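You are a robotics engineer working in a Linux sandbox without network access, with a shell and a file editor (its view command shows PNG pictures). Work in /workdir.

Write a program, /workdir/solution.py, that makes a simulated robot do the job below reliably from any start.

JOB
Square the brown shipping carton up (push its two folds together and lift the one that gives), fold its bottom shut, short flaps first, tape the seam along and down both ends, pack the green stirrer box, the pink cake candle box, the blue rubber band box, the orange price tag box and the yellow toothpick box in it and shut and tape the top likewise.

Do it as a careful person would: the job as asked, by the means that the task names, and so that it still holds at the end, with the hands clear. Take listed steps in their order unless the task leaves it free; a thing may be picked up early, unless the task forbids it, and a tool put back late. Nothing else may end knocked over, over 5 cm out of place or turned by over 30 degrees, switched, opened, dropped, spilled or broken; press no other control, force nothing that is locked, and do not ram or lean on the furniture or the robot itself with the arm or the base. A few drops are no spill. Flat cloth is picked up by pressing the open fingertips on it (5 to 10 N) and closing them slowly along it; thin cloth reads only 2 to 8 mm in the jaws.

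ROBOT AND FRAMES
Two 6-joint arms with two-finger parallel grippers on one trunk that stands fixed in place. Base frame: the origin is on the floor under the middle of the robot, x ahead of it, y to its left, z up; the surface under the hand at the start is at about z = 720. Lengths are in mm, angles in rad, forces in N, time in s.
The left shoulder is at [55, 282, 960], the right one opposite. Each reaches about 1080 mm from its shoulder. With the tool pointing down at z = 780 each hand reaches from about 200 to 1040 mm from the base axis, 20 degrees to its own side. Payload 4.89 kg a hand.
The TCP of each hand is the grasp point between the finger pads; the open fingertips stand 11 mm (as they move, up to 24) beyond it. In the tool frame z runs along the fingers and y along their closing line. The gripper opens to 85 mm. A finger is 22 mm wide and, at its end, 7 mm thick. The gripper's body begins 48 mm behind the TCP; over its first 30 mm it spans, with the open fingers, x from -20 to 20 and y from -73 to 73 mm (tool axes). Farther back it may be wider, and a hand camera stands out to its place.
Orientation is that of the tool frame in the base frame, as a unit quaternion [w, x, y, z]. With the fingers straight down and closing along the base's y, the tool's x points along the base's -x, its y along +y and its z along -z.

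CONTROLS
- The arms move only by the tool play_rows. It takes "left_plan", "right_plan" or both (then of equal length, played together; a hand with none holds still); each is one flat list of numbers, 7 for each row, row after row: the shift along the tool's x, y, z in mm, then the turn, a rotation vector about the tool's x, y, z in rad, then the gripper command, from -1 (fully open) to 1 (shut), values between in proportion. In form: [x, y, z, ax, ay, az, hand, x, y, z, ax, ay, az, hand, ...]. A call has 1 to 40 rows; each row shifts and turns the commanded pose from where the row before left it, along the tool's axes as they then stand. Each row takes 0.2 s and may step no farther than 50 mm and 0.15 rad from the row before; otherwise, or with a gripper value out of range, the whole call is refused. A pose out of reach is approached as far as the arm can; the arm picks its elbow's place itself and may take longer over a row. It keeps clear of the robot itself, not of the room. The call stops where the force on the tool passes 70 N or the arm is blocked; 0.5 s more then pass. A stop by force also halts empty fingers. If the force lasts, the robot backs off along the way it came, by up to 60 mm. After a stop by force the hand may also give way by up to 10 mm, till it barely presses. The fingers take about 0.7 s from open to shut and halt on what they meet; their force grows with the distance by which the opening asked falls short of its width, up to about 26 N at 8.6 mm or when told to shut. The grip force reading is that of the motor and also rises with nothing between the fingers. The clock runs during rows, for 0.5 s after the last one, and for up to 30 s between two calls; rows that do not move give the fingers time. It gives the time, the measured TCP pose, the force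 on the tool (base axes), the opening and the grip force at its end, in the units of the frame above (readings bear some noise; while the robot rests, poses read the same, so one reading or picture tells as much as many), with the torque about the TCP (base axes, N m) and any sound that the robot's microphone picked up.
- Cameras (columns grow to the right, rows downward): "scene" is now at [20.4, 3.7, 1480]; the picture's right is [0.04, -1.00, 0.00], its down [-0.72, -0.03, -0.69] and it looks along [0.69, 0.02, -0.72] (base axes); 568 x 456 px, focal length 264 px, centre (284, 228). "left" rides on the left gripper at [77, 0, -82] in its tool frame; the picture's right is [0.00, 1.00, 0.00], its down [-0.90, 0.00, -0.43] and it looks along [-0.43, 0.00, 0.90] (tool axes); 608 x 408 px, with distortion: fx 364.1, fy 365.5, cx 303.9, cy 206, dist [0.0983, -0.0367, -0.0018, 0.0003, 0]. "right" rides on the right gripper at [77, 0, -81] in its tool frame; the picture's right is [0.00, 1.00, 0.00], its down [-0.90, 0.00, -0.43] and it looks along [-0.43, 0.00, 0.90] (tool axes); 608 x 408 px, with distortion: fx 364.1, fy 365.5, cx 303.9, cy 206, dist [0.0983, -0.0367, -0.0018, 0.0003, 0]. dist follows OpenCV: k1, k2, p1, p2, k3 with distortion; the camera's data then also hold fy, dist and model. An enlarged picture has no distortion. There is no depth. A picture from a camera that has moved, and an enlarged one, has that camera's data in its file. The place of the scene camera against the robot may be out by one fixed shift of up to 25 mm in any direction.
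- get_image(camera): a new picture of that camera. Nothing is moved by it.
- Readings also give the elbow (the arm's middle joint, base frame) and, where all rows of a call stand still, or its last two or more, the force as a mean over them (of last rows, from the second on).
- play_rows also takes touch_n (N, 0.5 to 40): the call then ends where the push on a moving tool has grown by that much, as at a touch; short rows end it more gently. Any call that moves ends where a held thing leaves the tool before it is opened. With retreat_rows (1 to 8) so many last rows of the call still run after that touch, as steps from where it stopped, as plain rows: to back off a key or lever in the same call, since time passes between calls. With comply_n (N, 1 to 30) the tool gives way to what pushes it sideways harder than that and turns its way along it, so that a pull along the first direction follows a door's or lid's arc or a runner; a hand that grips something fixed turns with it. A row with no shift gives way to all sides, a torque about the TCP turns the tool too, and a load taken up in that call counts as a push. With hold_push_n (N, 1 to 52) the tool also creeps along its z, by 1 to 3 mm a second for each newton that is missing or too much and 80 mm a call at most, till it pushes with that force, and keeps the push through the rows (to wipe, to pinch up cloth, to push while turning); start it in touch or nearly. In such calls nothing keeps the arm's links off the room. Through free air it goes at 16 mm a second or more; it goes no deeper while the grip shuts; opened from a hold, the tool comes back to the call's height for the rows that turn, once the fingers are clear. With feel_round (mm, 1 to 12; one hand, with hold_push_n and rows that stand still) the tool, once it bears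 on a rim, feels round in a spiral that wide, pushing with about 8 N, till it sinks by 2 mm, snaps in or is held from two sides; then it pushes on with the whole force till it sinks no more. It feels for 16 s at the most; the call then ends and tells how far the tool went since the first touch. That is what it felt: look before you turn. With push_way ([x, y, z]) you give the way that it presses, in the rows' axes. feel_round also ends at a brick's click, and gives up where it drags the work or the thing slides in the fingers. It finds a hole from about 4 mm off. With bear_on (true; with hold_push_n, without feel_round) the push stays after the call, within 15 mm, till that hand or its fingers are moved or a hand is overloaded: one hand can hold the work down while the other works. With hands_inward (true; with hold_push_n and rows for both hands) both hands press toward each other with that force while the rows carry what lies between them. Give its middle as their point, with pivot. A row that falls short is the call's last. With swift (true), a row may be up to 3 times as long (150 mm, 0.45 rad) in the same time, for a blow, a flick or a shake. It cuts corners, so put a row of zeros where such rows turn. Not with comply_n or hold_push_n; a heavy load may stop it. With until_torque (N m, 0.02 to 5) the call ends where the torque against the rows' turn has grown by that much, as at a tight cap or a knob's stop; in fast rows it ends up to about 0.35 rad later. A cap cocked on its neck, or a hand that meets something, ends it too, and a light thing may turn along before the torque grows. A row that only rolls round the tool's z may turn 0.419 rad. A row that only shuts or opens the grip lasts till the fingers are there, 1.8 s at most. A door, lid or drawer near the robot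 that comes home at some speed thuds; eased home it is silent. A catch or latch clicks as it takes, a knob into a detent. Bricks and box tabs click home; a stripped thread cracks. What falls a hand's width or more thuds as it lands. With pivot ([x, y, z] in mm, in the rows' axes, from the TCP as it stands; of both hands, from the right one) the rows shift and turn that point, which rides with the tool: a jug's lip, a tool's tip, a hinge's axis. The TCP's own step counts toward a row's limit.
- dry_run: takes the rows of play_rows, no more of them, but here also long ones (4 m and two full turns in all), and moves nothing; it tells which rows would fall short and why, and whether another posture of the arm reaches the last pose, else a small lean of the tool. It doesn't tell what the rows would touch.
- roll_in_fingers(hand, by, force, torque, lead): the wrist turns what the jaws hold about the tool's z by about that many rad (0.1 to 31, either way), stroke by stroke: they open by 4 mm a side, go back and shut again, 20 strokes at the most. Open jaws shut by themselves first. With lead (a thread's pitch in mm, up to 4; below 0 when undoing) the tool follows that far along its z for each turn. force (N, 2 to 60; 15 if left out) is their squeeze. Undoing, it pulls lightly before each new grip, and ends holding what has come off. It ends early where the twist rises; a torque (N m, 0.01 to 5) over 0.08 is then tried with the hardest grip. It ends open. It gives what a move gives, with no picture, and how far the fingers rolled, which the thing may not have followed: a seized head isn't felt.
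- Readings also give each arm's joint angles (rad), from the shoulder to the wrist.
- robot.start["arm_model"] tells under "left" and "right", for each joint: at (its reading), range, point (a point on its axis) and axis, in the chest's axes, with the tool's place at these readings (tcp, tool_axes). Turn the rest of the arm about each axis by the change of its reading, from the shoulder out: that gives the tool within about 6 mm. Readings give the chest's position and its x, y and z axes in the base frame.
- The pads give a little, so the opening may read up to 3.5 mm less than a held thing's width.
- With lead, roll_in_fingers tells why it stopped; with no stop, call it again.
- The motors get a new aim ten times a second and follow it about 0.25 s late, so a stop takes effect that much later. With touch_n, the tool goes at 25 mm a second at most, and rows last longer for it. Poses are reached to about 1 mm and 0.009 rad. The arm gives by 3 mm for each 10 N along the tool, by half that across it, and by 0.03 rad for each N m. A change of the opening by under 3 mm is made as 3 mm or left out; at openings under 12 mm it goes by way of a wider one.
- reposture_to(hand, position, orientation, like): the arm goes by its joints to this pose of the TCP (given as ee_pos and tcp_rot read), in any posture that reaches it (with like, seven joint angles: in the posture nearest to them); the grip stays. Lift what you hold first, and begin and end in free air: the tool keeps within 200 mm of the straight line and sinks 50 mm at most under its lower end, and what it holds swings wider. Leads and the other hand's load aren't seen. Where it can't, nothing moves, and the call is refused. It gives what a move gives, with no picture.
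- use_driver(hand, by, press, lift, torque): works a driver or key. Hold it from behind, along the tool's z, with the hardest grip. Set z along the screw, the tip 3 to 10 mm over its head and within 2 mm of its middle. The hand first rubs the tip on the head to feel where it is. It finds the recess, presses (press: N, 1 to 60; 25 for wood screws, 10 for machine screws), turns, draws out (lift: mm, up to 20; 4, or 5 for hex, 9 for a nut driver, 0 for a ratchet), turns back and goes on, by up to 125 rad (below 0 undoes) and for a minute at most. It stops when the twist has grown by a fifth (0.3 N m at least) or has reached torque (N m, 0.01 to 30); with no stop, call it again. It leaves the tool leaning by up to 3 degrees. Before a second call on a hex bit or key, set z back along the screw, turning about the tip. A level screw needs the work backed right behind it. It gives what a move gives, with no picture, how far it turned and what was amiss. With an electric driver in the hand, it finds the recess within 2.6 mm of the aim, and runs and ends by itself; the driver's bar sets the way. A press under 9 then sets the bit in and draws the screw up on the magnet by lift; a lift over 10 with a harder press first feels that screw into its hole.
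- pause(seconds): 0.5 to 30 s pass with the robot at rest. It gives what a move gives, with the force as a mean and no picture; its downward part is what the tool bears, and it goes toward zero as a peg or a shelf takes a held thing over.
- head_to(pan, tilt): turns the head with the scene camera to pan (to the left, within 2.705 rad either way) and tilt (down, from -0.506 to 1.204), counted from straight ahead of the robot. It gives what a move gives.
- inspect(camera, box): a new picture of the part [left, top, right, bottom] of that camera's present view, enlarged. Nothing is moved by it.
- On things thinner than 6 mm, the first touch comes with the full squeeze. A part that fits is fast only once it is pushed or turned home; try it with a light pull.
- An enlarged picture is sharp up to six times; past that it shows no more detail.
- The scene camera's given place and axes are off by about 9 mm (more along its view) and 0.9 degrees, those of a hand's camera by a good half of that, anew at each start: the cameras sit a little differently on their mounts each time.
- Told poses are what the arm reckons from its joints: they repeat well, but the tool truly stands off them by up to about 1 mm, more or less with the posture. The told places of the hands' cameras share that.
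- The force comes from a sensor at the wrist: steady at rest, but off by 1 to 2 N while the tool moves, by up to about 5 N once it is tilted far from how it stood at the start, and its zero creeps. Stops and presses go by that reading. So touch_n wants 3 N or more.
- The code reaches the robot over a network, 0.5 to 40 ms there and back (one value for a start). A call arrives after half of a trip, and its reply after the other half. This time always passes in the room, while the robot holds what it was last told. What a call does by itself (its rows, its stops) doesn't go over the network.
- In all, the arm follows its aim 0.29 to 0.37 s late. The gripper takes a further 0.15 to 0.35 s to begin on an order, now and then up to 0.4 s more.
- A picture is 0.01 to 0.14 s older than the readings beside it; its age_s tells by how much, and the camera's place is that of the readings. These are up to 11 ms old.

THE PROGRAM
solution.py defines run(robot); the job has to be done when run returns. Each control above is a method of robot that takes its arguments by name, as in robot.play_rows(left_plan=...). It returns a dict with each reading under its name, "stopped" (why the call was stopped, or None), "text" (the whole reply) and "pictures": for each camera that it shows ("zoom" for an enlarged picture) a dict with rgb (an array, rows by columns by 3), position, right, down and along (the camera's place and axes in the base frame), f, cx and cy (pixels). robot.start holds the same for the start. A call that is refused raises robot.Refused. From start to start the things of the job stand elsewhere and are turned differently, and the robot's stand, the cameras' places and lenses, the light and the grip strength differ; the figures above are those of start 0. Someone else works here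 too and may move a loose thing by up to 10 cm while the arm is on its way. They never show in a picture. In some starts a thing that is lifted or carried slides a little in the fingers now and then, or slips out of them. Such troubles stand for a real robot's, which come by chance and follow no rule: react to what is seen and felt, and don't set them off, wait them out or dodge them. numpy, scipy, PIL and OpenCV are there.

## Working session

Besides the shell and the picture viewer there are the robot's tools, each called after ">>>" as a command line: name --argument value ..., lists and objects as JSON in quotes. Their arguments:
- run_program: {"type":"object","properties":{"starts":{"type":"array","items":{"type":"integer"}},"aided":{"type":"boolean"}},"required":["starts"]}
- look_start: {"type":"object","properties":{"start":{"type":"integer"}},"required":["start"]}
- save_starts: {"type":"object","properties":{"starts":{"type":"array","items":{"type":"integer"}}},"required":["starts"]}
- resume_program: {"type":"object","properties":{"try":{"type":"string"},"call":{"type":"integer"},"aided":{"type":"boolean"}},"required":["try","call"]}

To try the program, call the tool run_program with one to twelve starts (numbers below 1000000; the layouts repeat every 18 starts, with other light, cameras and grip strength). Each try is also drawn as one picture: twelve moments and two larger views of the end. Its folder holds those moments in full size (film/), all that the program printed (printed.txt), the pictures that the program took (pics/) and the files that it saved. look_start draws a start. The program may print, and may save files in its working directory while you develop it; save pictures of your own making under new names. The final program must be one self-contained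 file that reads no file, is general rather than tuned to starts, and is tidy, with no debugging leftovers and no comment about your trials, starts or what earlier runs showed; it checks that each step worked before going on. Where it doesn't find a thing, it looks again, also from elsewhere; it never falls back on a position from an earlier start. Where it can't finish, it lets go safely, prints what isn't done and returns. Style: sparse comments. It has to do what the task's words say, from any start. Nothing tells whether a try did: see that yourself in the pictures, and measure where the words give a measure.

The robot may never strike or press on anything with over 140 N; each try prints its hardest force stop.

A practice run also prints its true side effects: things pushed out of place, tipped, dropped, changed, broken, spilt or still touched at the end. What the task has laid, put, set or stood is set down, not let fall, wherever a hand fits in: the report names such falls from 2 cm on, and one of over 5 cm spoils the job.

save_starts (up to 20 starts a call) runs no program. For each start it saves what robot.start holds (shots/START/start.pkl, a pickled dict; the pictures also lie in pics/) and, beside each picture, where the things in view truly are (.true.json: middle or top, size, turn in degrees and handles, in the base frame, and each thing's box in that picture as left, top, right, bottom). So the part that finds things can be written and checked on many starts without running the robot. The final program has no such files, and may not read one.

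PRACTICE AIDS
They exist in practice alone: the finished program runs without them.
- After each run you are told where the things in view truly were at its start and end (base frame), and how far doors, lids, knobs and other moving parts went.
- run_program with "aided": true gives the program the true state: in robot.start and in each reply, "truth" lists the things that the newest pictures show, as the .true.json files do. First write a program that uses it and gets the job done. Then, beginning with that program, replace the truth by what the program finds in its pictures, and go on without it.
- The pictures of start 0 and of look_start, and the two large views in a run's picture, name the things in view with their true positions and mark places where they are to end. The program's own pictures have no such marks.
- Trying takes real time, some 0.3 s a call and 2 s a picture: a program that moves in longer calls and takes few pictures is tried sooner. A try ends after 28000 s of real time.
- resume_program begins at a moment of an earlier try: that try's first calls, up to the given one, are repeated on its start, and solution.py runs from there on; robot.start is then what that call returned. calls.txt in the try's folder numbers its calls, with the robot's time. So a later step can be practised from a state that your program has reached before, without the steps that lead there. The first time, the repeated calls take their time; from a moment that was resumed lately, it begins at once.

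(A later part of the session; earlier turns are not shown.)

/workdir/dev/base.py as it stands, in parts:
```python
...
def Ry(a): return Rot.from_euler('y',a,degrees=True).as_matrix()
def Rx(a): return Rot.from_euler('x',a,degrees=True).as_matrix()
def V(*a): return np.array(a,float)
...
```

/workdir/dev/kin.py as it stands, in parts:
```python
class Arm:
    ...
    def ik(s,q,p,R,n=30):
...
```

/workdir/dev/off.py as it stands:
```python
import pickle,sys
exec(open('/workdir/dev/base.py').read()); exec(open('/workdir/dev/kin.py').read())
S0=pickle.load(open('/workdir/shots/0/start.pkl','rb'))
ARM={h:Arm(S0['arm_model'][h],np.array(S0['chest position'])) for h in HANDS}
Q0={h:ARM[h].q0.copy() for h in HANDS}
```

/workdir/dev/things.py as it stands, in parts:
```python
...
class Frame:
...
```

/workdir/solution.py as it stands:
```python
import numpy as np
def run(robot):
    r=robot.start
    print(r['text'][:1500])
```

View /workdir/runs/056_start3044/film.png

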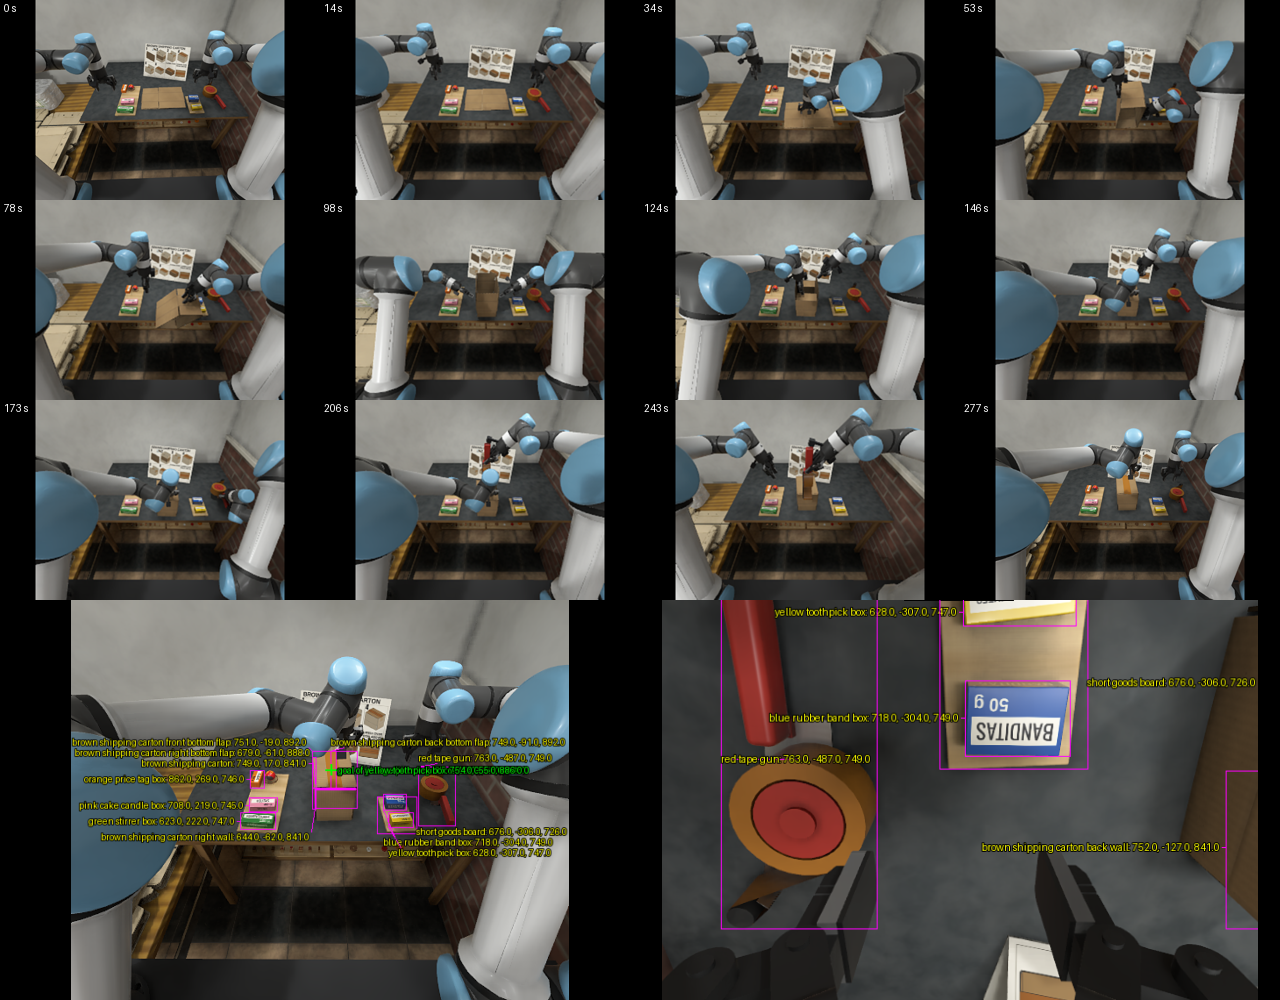

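>>> resume_program --try "056_start3044" --call 180

```text
start 3044: the program ran to its end; ended at 260 s after 0 calls; force stops 0; side effects: order carton back bottom is still touched; order carton front bottom is still touched; tape gun is still touched; picture: runs/057_start3044/film.png
truly, at the start (base frame, mm): brown shipping carton middle [763.0, 9.0, 722.0], turned -90.0 degrees; green stirrer box middle [623.0, 222.0, 747.0], turned -94.0 degrees; brown shipping carton inside top [718.0, 9.0, 793.0], turned -90.0 degrees; pink cake candle box middle [708.0, 219.0, 745.0], turned -88.0 degrees; blue rubber band box middle [718.0, -304.0, 749.0], turned -91.0 degrees; orange price tag box middle [862.0, 269.0, 746.0], turned 177.0 degrees; yellow toothpick box middle [628.0, -307.0, 747.0], turned -85.0 degrees; short goods board middle [676.0, -306.0, 726.0], turned -88.0 degrees; brown shipping carton right bottom flap middle [680.0, -166.0, 724.0], turned to -0.0 degrees (shut 90.0, open 0.0); red tape gun middle [760.0, -473.0, 749.0], turned 10.0 degrees; brown shipping carton back bottom flap middle [676.0, -131.0, 731.0], turned to 0.0 degrees (shut 90.0, open 0.0); brown shipping carton right wall middle [762.0, -166.0, 724.0], turned to 2.0 degrees (shut 90.0, open 0.0); brown shipping carton back wall middle [762.0, -131.0, 731.0], turned to 178.0 degrees (shut 90.0, open 0.0); long goods board middle [748.0, 217.0, 730.0], turned -92.0 degrees; brown shipping carton right top flap middle [845.0, -166.0, 724.0], turned to -0.0 degrees (shut 90.0, open 0.0); brown shipping carton back top flap middle [849.0, -131.0, 731.0], turned to 0.0 degrees (shut 90.0, open 0.0)
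truly, at the end (base frame, mm): brown shipping carton middle [749.0, 17.0, 841.0], turned -176.0 degrees; green stirrer box middle [623.0, 222.0, 747.0], turned -94.0 degrees; pink cake candle box middle [708.0, 219.0, 745.0], turned -88.0 degrees; blue rubber band box middle [718.0, -304.0, 749.0], turned -91.0 degrees; orange price tag box middle [862.0, 269.0, 746.0], turned 177.0 degrees; yellow toothpick box middle [628.0, -307.0, 747.0], turned -85.0 degrees; brown shipping carton right bottom flap middle [679.0, -61.0, 888.0], turned to 89.9 degrees (shut 90.0, open 0.0); red tape gun middle [916.0, -44.0, 1085.0], turned -1.0 degrees; brown shipping carton right wall middle [644.0, -62.0, 841.0], turned to 87.3 degrees (shut 90.0, open 0.0); brown shipping carton back bottom flap middle [749.0, -92.0, 892.0], turned to 90.2 degrees (shut 90.0, open 0.0); brown shipping carton front bottom flap middle [751.0, -19.0, 892.0], turned to 90.3 degrees (shut 90.0, open 0.0); brown shipping carton back wall middle [752.0, -127.0, 841.0], turned to 92.7 degrees (shut 90.0, open 0.0); brown shipping carton left bottom flap middle [821.0, -49.0, 888.0], turned to 89.9 degrees (shut 90.0, open 0.0); brown shipping carton right top flap middle [644.0, -62.0, 759.0], turned to 0.2 degrees (shut 90.0, open 0.0); brown shipping carton back top flap middle [752.0, -127.0, 755.0], turned to 0.7 degrees (shut 90.0, open 0.0); brown shipping carton front top flap middle [749.0, 16.0, 755.0], turned to 0.9 degrees (shut 90.0, open 0.0)
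truly, parts that move: brown shipping carton right bottom flap turns from 90 (shut) to 0 (open) degrees: -0 at the start, -0 to 91.9 on the way, 89.9 at the end; brown shipping carton back bottom flap turns from 90 (shut) to 0 (open) degrees: 0 at the start, 0 to 90.4 on the way, 90.2 at the end; brown shipping carton right wall turns from 90 (shut) to 0 (open) degrees: 2 at the start, 2 to 134.3 on the way, 87.3 at the end; brown shipping carton back wall turns from 90 (shut) to 0 (open) degrees: 178 at the start, 45.7 to 178 on the way, 92.7 at the end; brown shipping carton right top flap turns from 90 (shut) to 0 (open) degrees: -0 at the start, -0 to 0.2 on the way, 0.2 at the end; brown shipping carton back top flap turns from 90 (shut) to 0 (open) degrees: 0 at the start, -0.1 to 2.4 on the way, 0.7 at the end; brown shipping carton left bottom flap turns from 90 (shut) to 0 (open) degrees: 0 at the start, 0 to 91.5 on the way, 89.9 at the end; brown shipping carton left wall turns from 90 (shut) to 0 (open) degrees: 2 at the start, 2 to 134.3 on the way, 87.3 at the end
t: 259.6
left_ee_pos: [672.1, -57.5, 916.1]
left_tcp_rot: [0.261, -0.025, 0.965, 0.006]
left_contact_force: [0.4, 1.8, 15.9]
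left_moment: [-0.1, 0.6, -0.14]
left_finger_gap: 55.1
left_finger_force: 2.4
left_joint angles: [0.583, 0.651, 0.0, 1.503, 2.594, 1.873, 0.565]
left_elbow: [271.0, 272.0, 1297.9]
right_ee_pos: [894.4, -47.8, 1130.8]
right_tcp_rot: [-0.22, 0.634, 0.689, 0.273]
right_contact_force: [0.4, 1.0, -4.2]
right_moment: [-0.07, 0.12, 0.08]
right_finger_gap: 22.1
right_finger_force: 37.0
right_joint angles: [0.094, 1.086, 0.0, 0.117, 1.34, 0.864, 1.635]
right_elbow: [433.9, -377.2, 1158.0]
right hand out of reach, approached as far as the arm can: row 6 (row 6: joint 3 at its end (1 is at the shoulder); short by 5.0 mm and 0.0 rad)
right joints allow a turn about the tool's z of: [1.396, -4.538]
chest position: [-0.2, -0.1, 960.1]
chest axes: [[1.0, 0.0002, 0.0001], [-0.0002, 1.0, 0.0], [-0.0001, 0.0, 1.0]]
head pan, tilt: [-0.002, 0.801]
```

```bash
cd /workdir; cp dev/old/final_c.py solution.py; cat dev/base.py | head -20; ls dev; sed -n 1,60p dev/fake.py
```

```text
import numpy as np, time, json
import cv2
from scipy.spatial.transform import Rotation as Rot
np.set_printoptions(precision=1, suppress=True, linewidth=200)
def q2R(q): return Rot.from_quat([q[1],q[2],q[3],q[0]]).as_matrix()
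DOWN=np.diag([-1.,1,-1])
def Rz(a): return Rot.from_euler('z',a,degrees=True).as_matrix()
def Ry(a): return Rot.from_euler('y',a,degrees=True).as_matrix()
def Rx(a): return Rot.from_euler('x',a,degrees=True).as_matrix()
def V(*a): return np.array(a,float)
HANDS=('left','right')
class Bot:
    def __init__(s,robot):
        s.robot=robot; s.r=robot.start; s.n=0
        if 'left_ee_pos' not in s.r: s.r=robot.pause(seconds=0.5)
        s.g={h:float(np.clip(1-2*s.r[h+'_finger_gap']/85,-1,1)) for h in HANDS}
        s.cmd={h:s.meas(h) for h in HANDS}
    def meas(s,h): return np.array(s.r[h+'_ee_pos']),q2R(s.r[h+'_tcp_rot'])
    def F(s,h): return np.array(s.r[h+'_contact_force'])
    def show(s,tag=''):
TR.pkl
base.py
build.py
cam.py
check.py
core.py
devlog.py
draw.py
ds.py
e.py
e_flaps.py
e_flip.py
e_sq.py
ends.py
ends2.py
eyes.py
fake.py
job.py
kin.py
l.sh
last.sh
main.py
margins.py
mont.py
off.py
old
pic.py
probe.py
rec.py
sight.py
sub.py
tall.py
tc.py
tcal.py
things.py
truth.py
tt.py
vt.py
x1.py
x2.py
x3.py
x4.py
x5.py
x6.py
x7.py
x8.py
x9.py
# offline stand-in robot: kinematics only, reports joint margins along the program's path
import pickle,json,glob,sys
exec(open('/workdir/dev/base.py').read()); exec(open('/workdir/dev/kin.py').read())
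import os; CLOSE=float(os.environ.get('CLOSE',85)); DEBUG=os.environ.get('DBG')
def body(A,q):
    p,R,pt,ax=A.fk(q); z=R[:,2]; w2=p-242*z; n=(pt[4]-pt[3]); n/=np.linalg.norm(n); e1=pt[2]+131*n; a5=(w2-pt[4])/np.linalg.norm(w2-pt[4])
    S=[(pt[1],e1,60),(e1+15*n,pt[2],60),(pt[2],pt[3],45),(pt[3],pt[4],42),(pt[4]-15*a5,w2,42),(w2-15*z,p-100*z,42)]
    return np.vstack([np.c_[np.linspace(a,b,14),np.full(14,r),np.full(14,i)] for i,(a,b,r) in enumerate(S)])
def clearance(arm,q):
    L,R=(body(arm[h],q[h]) for h in HANDS)
    d=np.linalg.norm(L[:,None,:3]-R[None,:,:3],axis=2)-L[:,None,3]-R[None,:,3]; i,j=np.unravel_index(d.argmin(),d.shape)
    return d.min(),'%d%d'%(L[i,4],R[j,4])
class Fake:
    class Refused(Exception): pass
    def __init__(s,n):
        s.start=S=pickle.load(open('/workdir/shots/%d/start.pkl'%n,'rb')); s.t=0
        s.arm={h:Arm(S['arm_model'][h],np.array(S['chest position'])) for h in HANDS}
        s.q={h:s.arm[h].q0.copy() for h in HANDS}
        s.p={h:(np.array(S[h+'_ee_pos']),q2R(S[h+'_tcp_rot'])) for h in HANDS}; s.g={h:85 for h in HANDS}
        s.bad={}
    def reply(s,stopped=None):
        r={'t':s.t,'stopped':stopped,'text':''}
        for h in HANDS:
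            x,y,z,w=Rot.from_matrix(s.p[h][1]).as_quat(); q=s.q[h]
            r.update({h+'_ee_pos':list(s.p[h][0]),h+'_tcp_rot':[w,x,y,z],h+'_contact_force':[0,0,0],h+'_moment':[0,0,0],h+'_finger_gap':s.g[h],h+'_joint angles':[q[0],q[1],0,*q[2:]]})
        return r
    def head_to(s,**k): return s.reply()
    def pause(s,seconds): s.t+=seconds; return s.reply()
    def flag(s,kind,h,val):
        f=sys._getframe(2); names=[]
        while f:
            if f.f_code.co_filename=='job' and f.f_code.co_name not in('play','move','go','both','settle','grip','<module>'): names.append('%s:%d'%(f.f_code.co_name,f.f_lineno))
            f=f.f_back
        k=(kind,h,names[0] if names else '?'); s.bad[k]=min(s.bad.get(k,1e9),val)
    def play_rows(s,touch_n=None,**plans):
        n=len(next(iter(plans.values())))//7
        if touch_n: n=max(1,int(n*0.55))
        for i in range(n):
            pts={}
            for k,rows in plans.items():
                h=k[:-5]; r=np.array(rows[7*i:7*i+7]); p,R=s.p[h]
                assert np.linalg.norm(r[:3])<=50 and np.linalg.norm(r[3:6])<=0.15 and abs(r[6])<=1,r
                s.p[h]=(p+R@r[:3],R@Rot.from_rotvec(r[3:6]).as_matrix()); s.g[h]=(1-r[6])*42.5
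                A=s.arm[h]; q,e=A.ik(s.q[h],*s.p[h]); st=np.abs(q-s.q[h]).max(); s.q[h]=q
                m=np.minimum(q-A.lim[:,0],A.lim[:,1]-q)
                if e>1: s.flag('reach',h,-e)
                elif q[2]<0.35: s.flag('stretch',h,q[2])
                m[2]=A.lim[2,1]-q[2]
                if m.min()<0.15: s.flag('limit q%d'%(m.argmin()+1),h,m.min())
                if st>0.45: s.flag('fast',h,-st)
                if abs(q[4])<0.25: s.flag('wrist',h,abs(q[4]))
            W={}
            for h in HANDS:
                p,R,pt,ax=s.arm[h].fk(s.q[h]); w2=p-242*R[:,2]
                if h=='right':
                    m=max(np.hypot(max(0,pt[2][0]-(s.edge-497)),max(0,1378-pt[2][2]))-60,pt[2][1]-s.wall-250)
                    if m<10: s.flag('shelf',h,m); s.el=(pt[2].astype(int),p.astype(int)); DEBUG and print(s.el,int(m))
                W[h]=np.array([p-110*R[:,2],p-170*R[:,2],w2,pt[4],(pt[4]+w2)/2,pt[3]])
                if W[h][2:,2].min()<795 and W[h][2+W[h][2:,2].argmin(),0]>s.edge-50: s.flag('low',h,W[h][2:,2].min())
            d=np.linalg.norm(W['left'][:,None]-W['right'][None],axis=2).min()
```

```bash
cd /workdir; sed -n 60,140p dev/fake.py; cat > /tmp/r.py <<'EOF'
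exec(open('/workdir/dev/off.py').read())
src=''.join(open('/workdir/dev/%s.py'%f).read() for f in ('core','sight','things','eyes','job')); exec(src)
A=ARM['right']; print(A.lim)
def gun(box,x,z,lean,sag):
    lever=V(-190.5,31,0)
    axes = box.R @ Ry(90 - lean) @ Rx(90)
    return box(x, 0, z) + axes @ lever, axes @ Ry(-sag) @ GUN_AXES
end, top, low = END_WALL + ROLLER_R, SHUT_END + ROLLER_R, SHUT_END - 58
def dist(P): return np.linalg.norm(P[0]-242*P[1][:,2]-V(60,-420,960))
q0=np.array([0.094,0.9,0.5,1.34,0.864,1.635])
for x,y,yaw,sag in ((751,-54,3.2,4.2),(750,-55,0,2),(750,-55,2,2),(750,-55,2,6.4),(750,-55,2,-3),(750,-110,2,2),(700,-55,2,2)):
    box=Frame((x,y,841),yaw); s=[]
    for P in (gun(box,end+14,top+35,5,sag),gun(box,end+14,top+6,5,sag),gun(box,end+14,low+52,5,sag),gun(box,end+14,low,5,sag),gun(box,end+10,top+6,5,sag),gun(box,end+14,top+6,10,sag),gun(box,end+14,top+6,15,sag)):
        q,e=A.ik(q0,*P,n=100); s.append('%.0f q%.2f e%.0f'%(dist(P),q[2],e))
    print(x,y,yaw,sag,' | '.join(s))
EOF
python3 /tmp/r.py; grep -h "survey\|  sag\| sag" runs/04[46]_*/log.txt | cut -c1-60 | awk '{printf "%s; ", $0} /survey/{}' | sed 's/np.float64//g; s/array.*?;//g' | cut -c1-100; for f in runs/04[46]_*/log.txt; do awk '/survey/{e=$3; l=$4} /carton \[/{c=$0} / sag /&&!d{print e,l,c,substr($3,13,5); d=1}' $f; done | sort | cut -c1-90
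```

```text
            d=np.linalg.norm(W['left'][:,None]-W['right'][None],axis=2).min()
            d,which=clearance(s.arm,s.q)
            if d<CLOSE: s.flag('close'+which,'both',d)
            y=W['right'][5]
            if y[1]-s.wall<(125 if 930<y[2]<1090 else 75): s.flag('wall','right',y[1]-s.wall)
        s.t+=0.2*n+0.5
        return s.reply('stopped in row %d: changed by as much as was asked'%n if touch_n else None)
[[-3.   3. ]
 [-1.7  2. ]
 [ 0.   2.9]
 [-1.2  4.8]
 [-3.   3. ]
 [-3.1  3.1]]
751 -54 3.2 4.2 931 q-0.06 e19 | 920 q0.19 e0 | 912 q0.35 e0 | 896 q0.54 e0 | 916 q0.27 e0 | 889 q0.60 e0 | 858 q0.83 e0
750 -55 0 2 917 q0.27 e0 | 906 q0.43 e0 | 898 q0.52 e0 | 882 q0.66 e0 | 902 q0.47 e0 | 876 q0.71 e0 | 846 q0.90 e0
750 -55 2 2 923 q0.07 e0 | 912 q0.34 e0 | 904 q0.45 e0 | 888 q0.61 e0 | 908 q0.39 e0 | 882 q0.66 e0 | 852 q0.87 e0
750 -55 2 6.4 929 q-0.06 e14 | 918 q0.23 e0 | 910 q0.38 e0 | 894 q0.56 e0 | 915 q0.30 e0 | 888 q0.61 e0 | 856 q0.84 e0
750 -55 2 -3 916 q0.28 e0 | 905 q0.43 e0 | 898 q0.52 e0 | 883 q0.66 e0 | 902 q0.47 e0 | 877 q0.70 e0 | 847 q0.90 e0
750 -110 2 2 912 q0.30 e0 | 901 q0.45 e0 | 893 q0.54 e0 | 877 q0.69 e0 | 898 q0.49 e0 | 871 q0.73 e0 | 840 q0.93 e0
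700 -55 2 2 878 q0.67 e0 | 867 q0.75 e0 | 858 q0.81 e0 | 842 q0.92 e0 | 863 q0.78 e0 | 837 q0.94 e0 | 807 q1.10 e0
15 survey 546.0 -50.8 (array([ 752.4, -477.2,  749. ]), np.f; 155 sag ((2.5146175829808186), array([
546.0 -118.0 139 carton [ 692.7 -119.6    0.2   -1.8] 0.51 2.700
546.0 -118.0 148 carton [ 685.4 -116.    -1.1   -1. ] 0.53 -0.29
546.0 -50.8 133 carton [689.2 -51.8  -0.9  -0.5] 0.52 2.514
546.0 -53.9 147 carton [688.7 -52.3  -0.7  -2.7] 0.55 3.127
546.0 -55.2 150 carton [687.  -56.9  -1.6   0.5] 0.52 -0.0)
546.0 -55.5 144 carton [686.7 -56.    0.   -0.6] 0.48 0.596
546.0 -58.2 146 carton [689.6 -59.5   0.9  -1.1] 0.58 2.550
546.0 -59.4 146 carton [685.9 -60.3  -1.3  -1.5] 0.69 0.442
546.0 -59.7 145 carton [691.9 -59.   -1.2  -2.4] 0.69 15.07
546.0 -65.9 150 carton [690.5 -66.3  -0.7  -1.4] 0.57 1.656
594.0 -54.9 140 carton [701.9 -55.6  -0.9  -1.9] 0.67 1.341
598.0 -104.5 140 carton [ 706.2 -104.    -0.2   -2.8] 0.61 2.559
598.0 -110.6 145 carton [ 705.1 -110.8   -0.6   -1.2] 0.67 1.047
598.0 -110.6 146 carton [ 703.3 -111.    -1.2   -0.4] 0.63 1.917
598.0 -50.7 140 carton [702.4 -49.8  -1.5  -1. ] 0.55 -1.65
598.0 -52.8 144 carton [703.9 -52.8  -1.   -2.3] 0.58 -0.15
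598.0 -58.6 139 carton [705.2 -58.6   0.1  -1.8] 0.64 0.152
646.0 -103.5 149 carton [ 750.1 -106.1   -0.5   -0.3] 0.62 0.885
646.0 -118.0 148 carton [ 753.3 -118.3    0.2    0.8] 0.47 0.150
646.0 -56.8 138 carton [748.9 -58.   -1.   -0.5] 0.56 2.384
646.0 -57.6 143 carton [744.7 -56.7   0.5  -3.1] 0.58 0.148
646.0 -58.5 141 carton [753.1 -59.3  -0.6  -1.7] 0.57 2.859
646.0 -62.3 144 carton [748.4 -60.8  -0.9  -1.2] 0.67 0.888
646.0 -62.7 141 carton [752.  -62.3  -0.3  -0.8] 0.61 2.107
```

```bash
cd /workdir; wc -l dev/*.py solution.py; ls runs | tail -20
```

```text
    72 dev/base.py
     6 dev/build.py
    32 dev/cam.py
    47 dev/check.py
   179 dev/core.py
    45 dev/devlog.py
     8 dev/draw.py
    23 dev/ds.py
    37 dev/e.py
   122 dev/e_flaps.py
    95 dev/e_flip.py
    63 dev/e_sq.py
    10 dev/ends.py
    22 dev/ends2.py
   257 dev/eyes.py
    66 dev/fake.py
   793 dev/job.py
    36 dev/kin.py
    37 dev/main.py
    11 dev/margins.py
    12 dev/mont.py
     5 dev/off.py
     8 dev/pic.py
     4 dev/probe.py
    10 dev/rec.py
   211 dev/sight.py
     2 dev/sub.py
    21 dev/tall.py
     7 dev/tc.py
    24 dev/tcal.py
    80 dev/things.py
    64 dev/truth.py
    21 dev/tt.py
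    21 dev/vt.py
    23 dev/x1.py
     8 dev/x2.py
    41 dev/x3.py
    10 dev/x4.py
     9 dev/x5.py
     3 dev/x6.py
    18 dev/x7.py
     6 dev/x8.py
    28 dev/x9.py
  1469 solution.py
  4066 total
048_start2429
048_start312345
048_start500011
048_start734562
048_start845678
048_start91237
049_start845678
050_start845678
051_start845678
052_start845678
053_start845678
054_start845678
055_start845678
056_start3006
056_start3025
056_start3044
056_start3064
056_start3087
056_start3111
057_start3044
```

```bash
cd /workdir; cat dev/core.py
```

```text
"""Squares up a shipping carton, tapes its bottom, packs five boxes in it, and shuts and tapes its top.

Lengths are in mm and angles in degrees. Things are found by fitting their known shapes to the edges in the pictures.
"""
import re
from contextlib import suppress
from itertools import product

import cv2
import numpy as np
from scipy.optimize import least_squares
from scipy.spatial import ConvexHull
from scipy.spatial.transform import Rotation

HANDS = ('left', 'right')
SIDE = {'left': 1, 'right': -1}
DOWN = np.diag([-1., 1., -1.])
OPEN, SHUT = 85., 0.


class Trouble(Exception):
    pass


def V(*a):
    return np.array(a, float)


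def Rx(deg):
    return Rotation.from_euler('x', deg, degrees=True).as_matrix()


def Ry(deg):
    return Rotation.from_euler('y', deg, degrees=True).as_matrix()


def Rz(deg):
    return Rotation.from_euler('z', deg, degrees=True).as_matrix()


def sin(deg):
    return np.sin(np.radians(deg))


def cos(deg):
    return np.cos(np.radians(deg))


def wrap(deg, period=180):
    return (deg + period / 2) % period - period / 2


UP, CAMERA = V(0, 0, 1), V(77, 0, -82)


def reach(gap):
    """How far the fingertips stand beyond the TCP at this opening."""
    return 23.7 - 57.15 * (0.9936 - np.sqrt(1 - (gap / 114.3 - 0.113) ** 2))


def tip_at(point, R, gap, x=0., y=0.):
    """The pose that puts the point (x, y) of the fingertips' plane on the given point."""
    return point - R @ V(x, y, reach(gap)), R, gap


def flat_side(hand, lean=0.):
    """Fingers down, closing along x, camera outward, leaning outward."""
    return Rx(-SIDE[hand] * lean) @ Rz(-90 * SIDE[hand]) @ DOWN


def looking_at(point, R, distance):
    """The pose with these axes whose camera looks at the point."""
    return point - R @ (CAMERA + distance * V(-0.43, 0, 0.9)), R


def shifted(pose, by):
    return (pose[0] + by,) + tuple(pose[1:])


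class Arms:
    """Straight-line moves of both hands. A pose is (position, axes, opening)."""

    def __init__(self, robot):
        self.robot, self.now, self.row = robot, robot.start, 0
        self.aim = {h: self.pose(h) + (min(self.gap(h), OPEN),) for h in HANDS}

    def pose(self, hand):
        w, x, y, z = self.now[hand + '_tcp_rot']
        return V(*self.now[hand + '_ee_pos']), Rotation.from_quat([x, y, z, w]).as_matrix()

    def force(self, hand):
        return V(*self.now[hand + '_contact_force'])

    def moment(self, hand):
        return V(*self.now[hand + '_moment'])

    def gap(self, hand):
        return self.now[hand + '_finger_gap']

    def holds(self, hand):
        return self.aim[hand][2] == SHUT and self.gap(hand) > 10

    def lag(self, hand):
        return self.pose(hand)[0] - self.aim[hand][0]

    def rest(self, seconds=0.5):
        self.now = self.robot.pause(seconds=seconds)

    def play(self, paths, **options):
        """Plays one pose a row; returns why it stopped, or None."""
        count, first = len(next(iter(paths.values()))), 0
        while first < count:
            plans, last = {}, min(count, first + 40)
            for hand, path in paths.items():
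                (p, R, _), rows = self.aim[hand], []
                for p1, R1, gap in path[first:last]:
                    rows += [*R.T @ (p1 - p), *Rotation.from_matrix(R.T @ R1).as_rotvec(), 1 - 2 * gap / OPEN]
                    p, R = p1, R1
                plans[hand + '_plan'] = [round(float(v), 5) for v in rows]
                self.aim[hand] = path[last - 1]
            self.now = self.robot.play_rows(**plans, **options)
            why = self.now['stopped']
            if why:
                log('STOP', why[:70], list(paths), self.force('left'), self.force('right'))
                row = re.search(r'row (\d+)', why)
                self.row = first + (int(row.group(1)) if row else 1) - 1
                for hand in HANDS:
                    gap = paths[hand][min(self.row, count - 1)][2] if hand in paths else self.aim[hand][2]
                    self.aim[hand] = self.pose(hand) + (gap,)
                return why
            first = last

    def rows(self, ways, step, turn):
        at = {h: self.aim[h] for h in ways}
        paths = {h: [] for h in ways}
        for i in range(max(map(len, ways.values()))):
            goal = {h: (tuple(w[min(i, len(w) - 1)]) + at[h][len(w[min(i, len(w) - 1)]):]) for h, w in ways.items()}
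            spin = {h: Rotation.from_matrix(at[h][1].T @ goal[h][1]).as_rotvec() for h in ways}
            n = max(max(np.linalg.norm(goal[h][0] - at[h][0]) / step, np.linalg.norm(spin[h]) / turn) for h in ways)
            n = max(1, int(np.ceil(n)))
            for h in ways:
                paths[h] += [(at[h][0] + (goal[h][0] - at[h][0]) * k / n,
                              at[h][1] @ Rotation.from_rotvec(spin[h] * k / n).as_matrix(), goal[h][2])
                             for k in range(1, n + 1)]
            at = goal
        return paths

    def move(self, left=None, right=None, step=45., turn=0.14, touch=None):
        """Goes through the poses (a short tuple keeps the rest). With touch, returns whether it touched."""
        ways = {h: w if isinstance(w, list) else [w] for h, w in zip(HANDS, (left, right)) if w is not None}
        paths, still = self.rows(ways, step, turn), {h: [self.aim[h]] for h in HANDS if h not in ways}
        for _ in range(6):
            why = self.play(paths, **({'touch_n': touch} if touch else {}))
            if not why:
                break
            if 'left the tool' in why:
                to_go = {h: path[self.row:] or path[-1:] for h, path in paths.items()}
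                for _ in range(3):  # a stop also eases the other hand, which may be holding something down
                    if not still or not self.play(self.rows(still, 4, turn)):
                        break
                paths = self.rows(to_go, 48, 0.145)
            elif touch and 'as much as was asked' in why:
                return True
            else:
                raise Trouble(why)
        for hand in ways:
            if np.linalg.norm(self.lag(hand)) > 25:
                self.aim[hand] = self.pose(hand) + self.aim[hand][2:]
                raise Trouble('the %s hand fell short of its aim' % hand)
        return False

    def go(self, hand, way, **options):
        return self.move(**{hand: way}, **options)

    def by(self, hand, shift):
        return (self.aim[hand][0] + shift,)

    def grip(self, hand, gap):
        self.play({hand: [self.aim[hand][:2] + (gap,)]})
```

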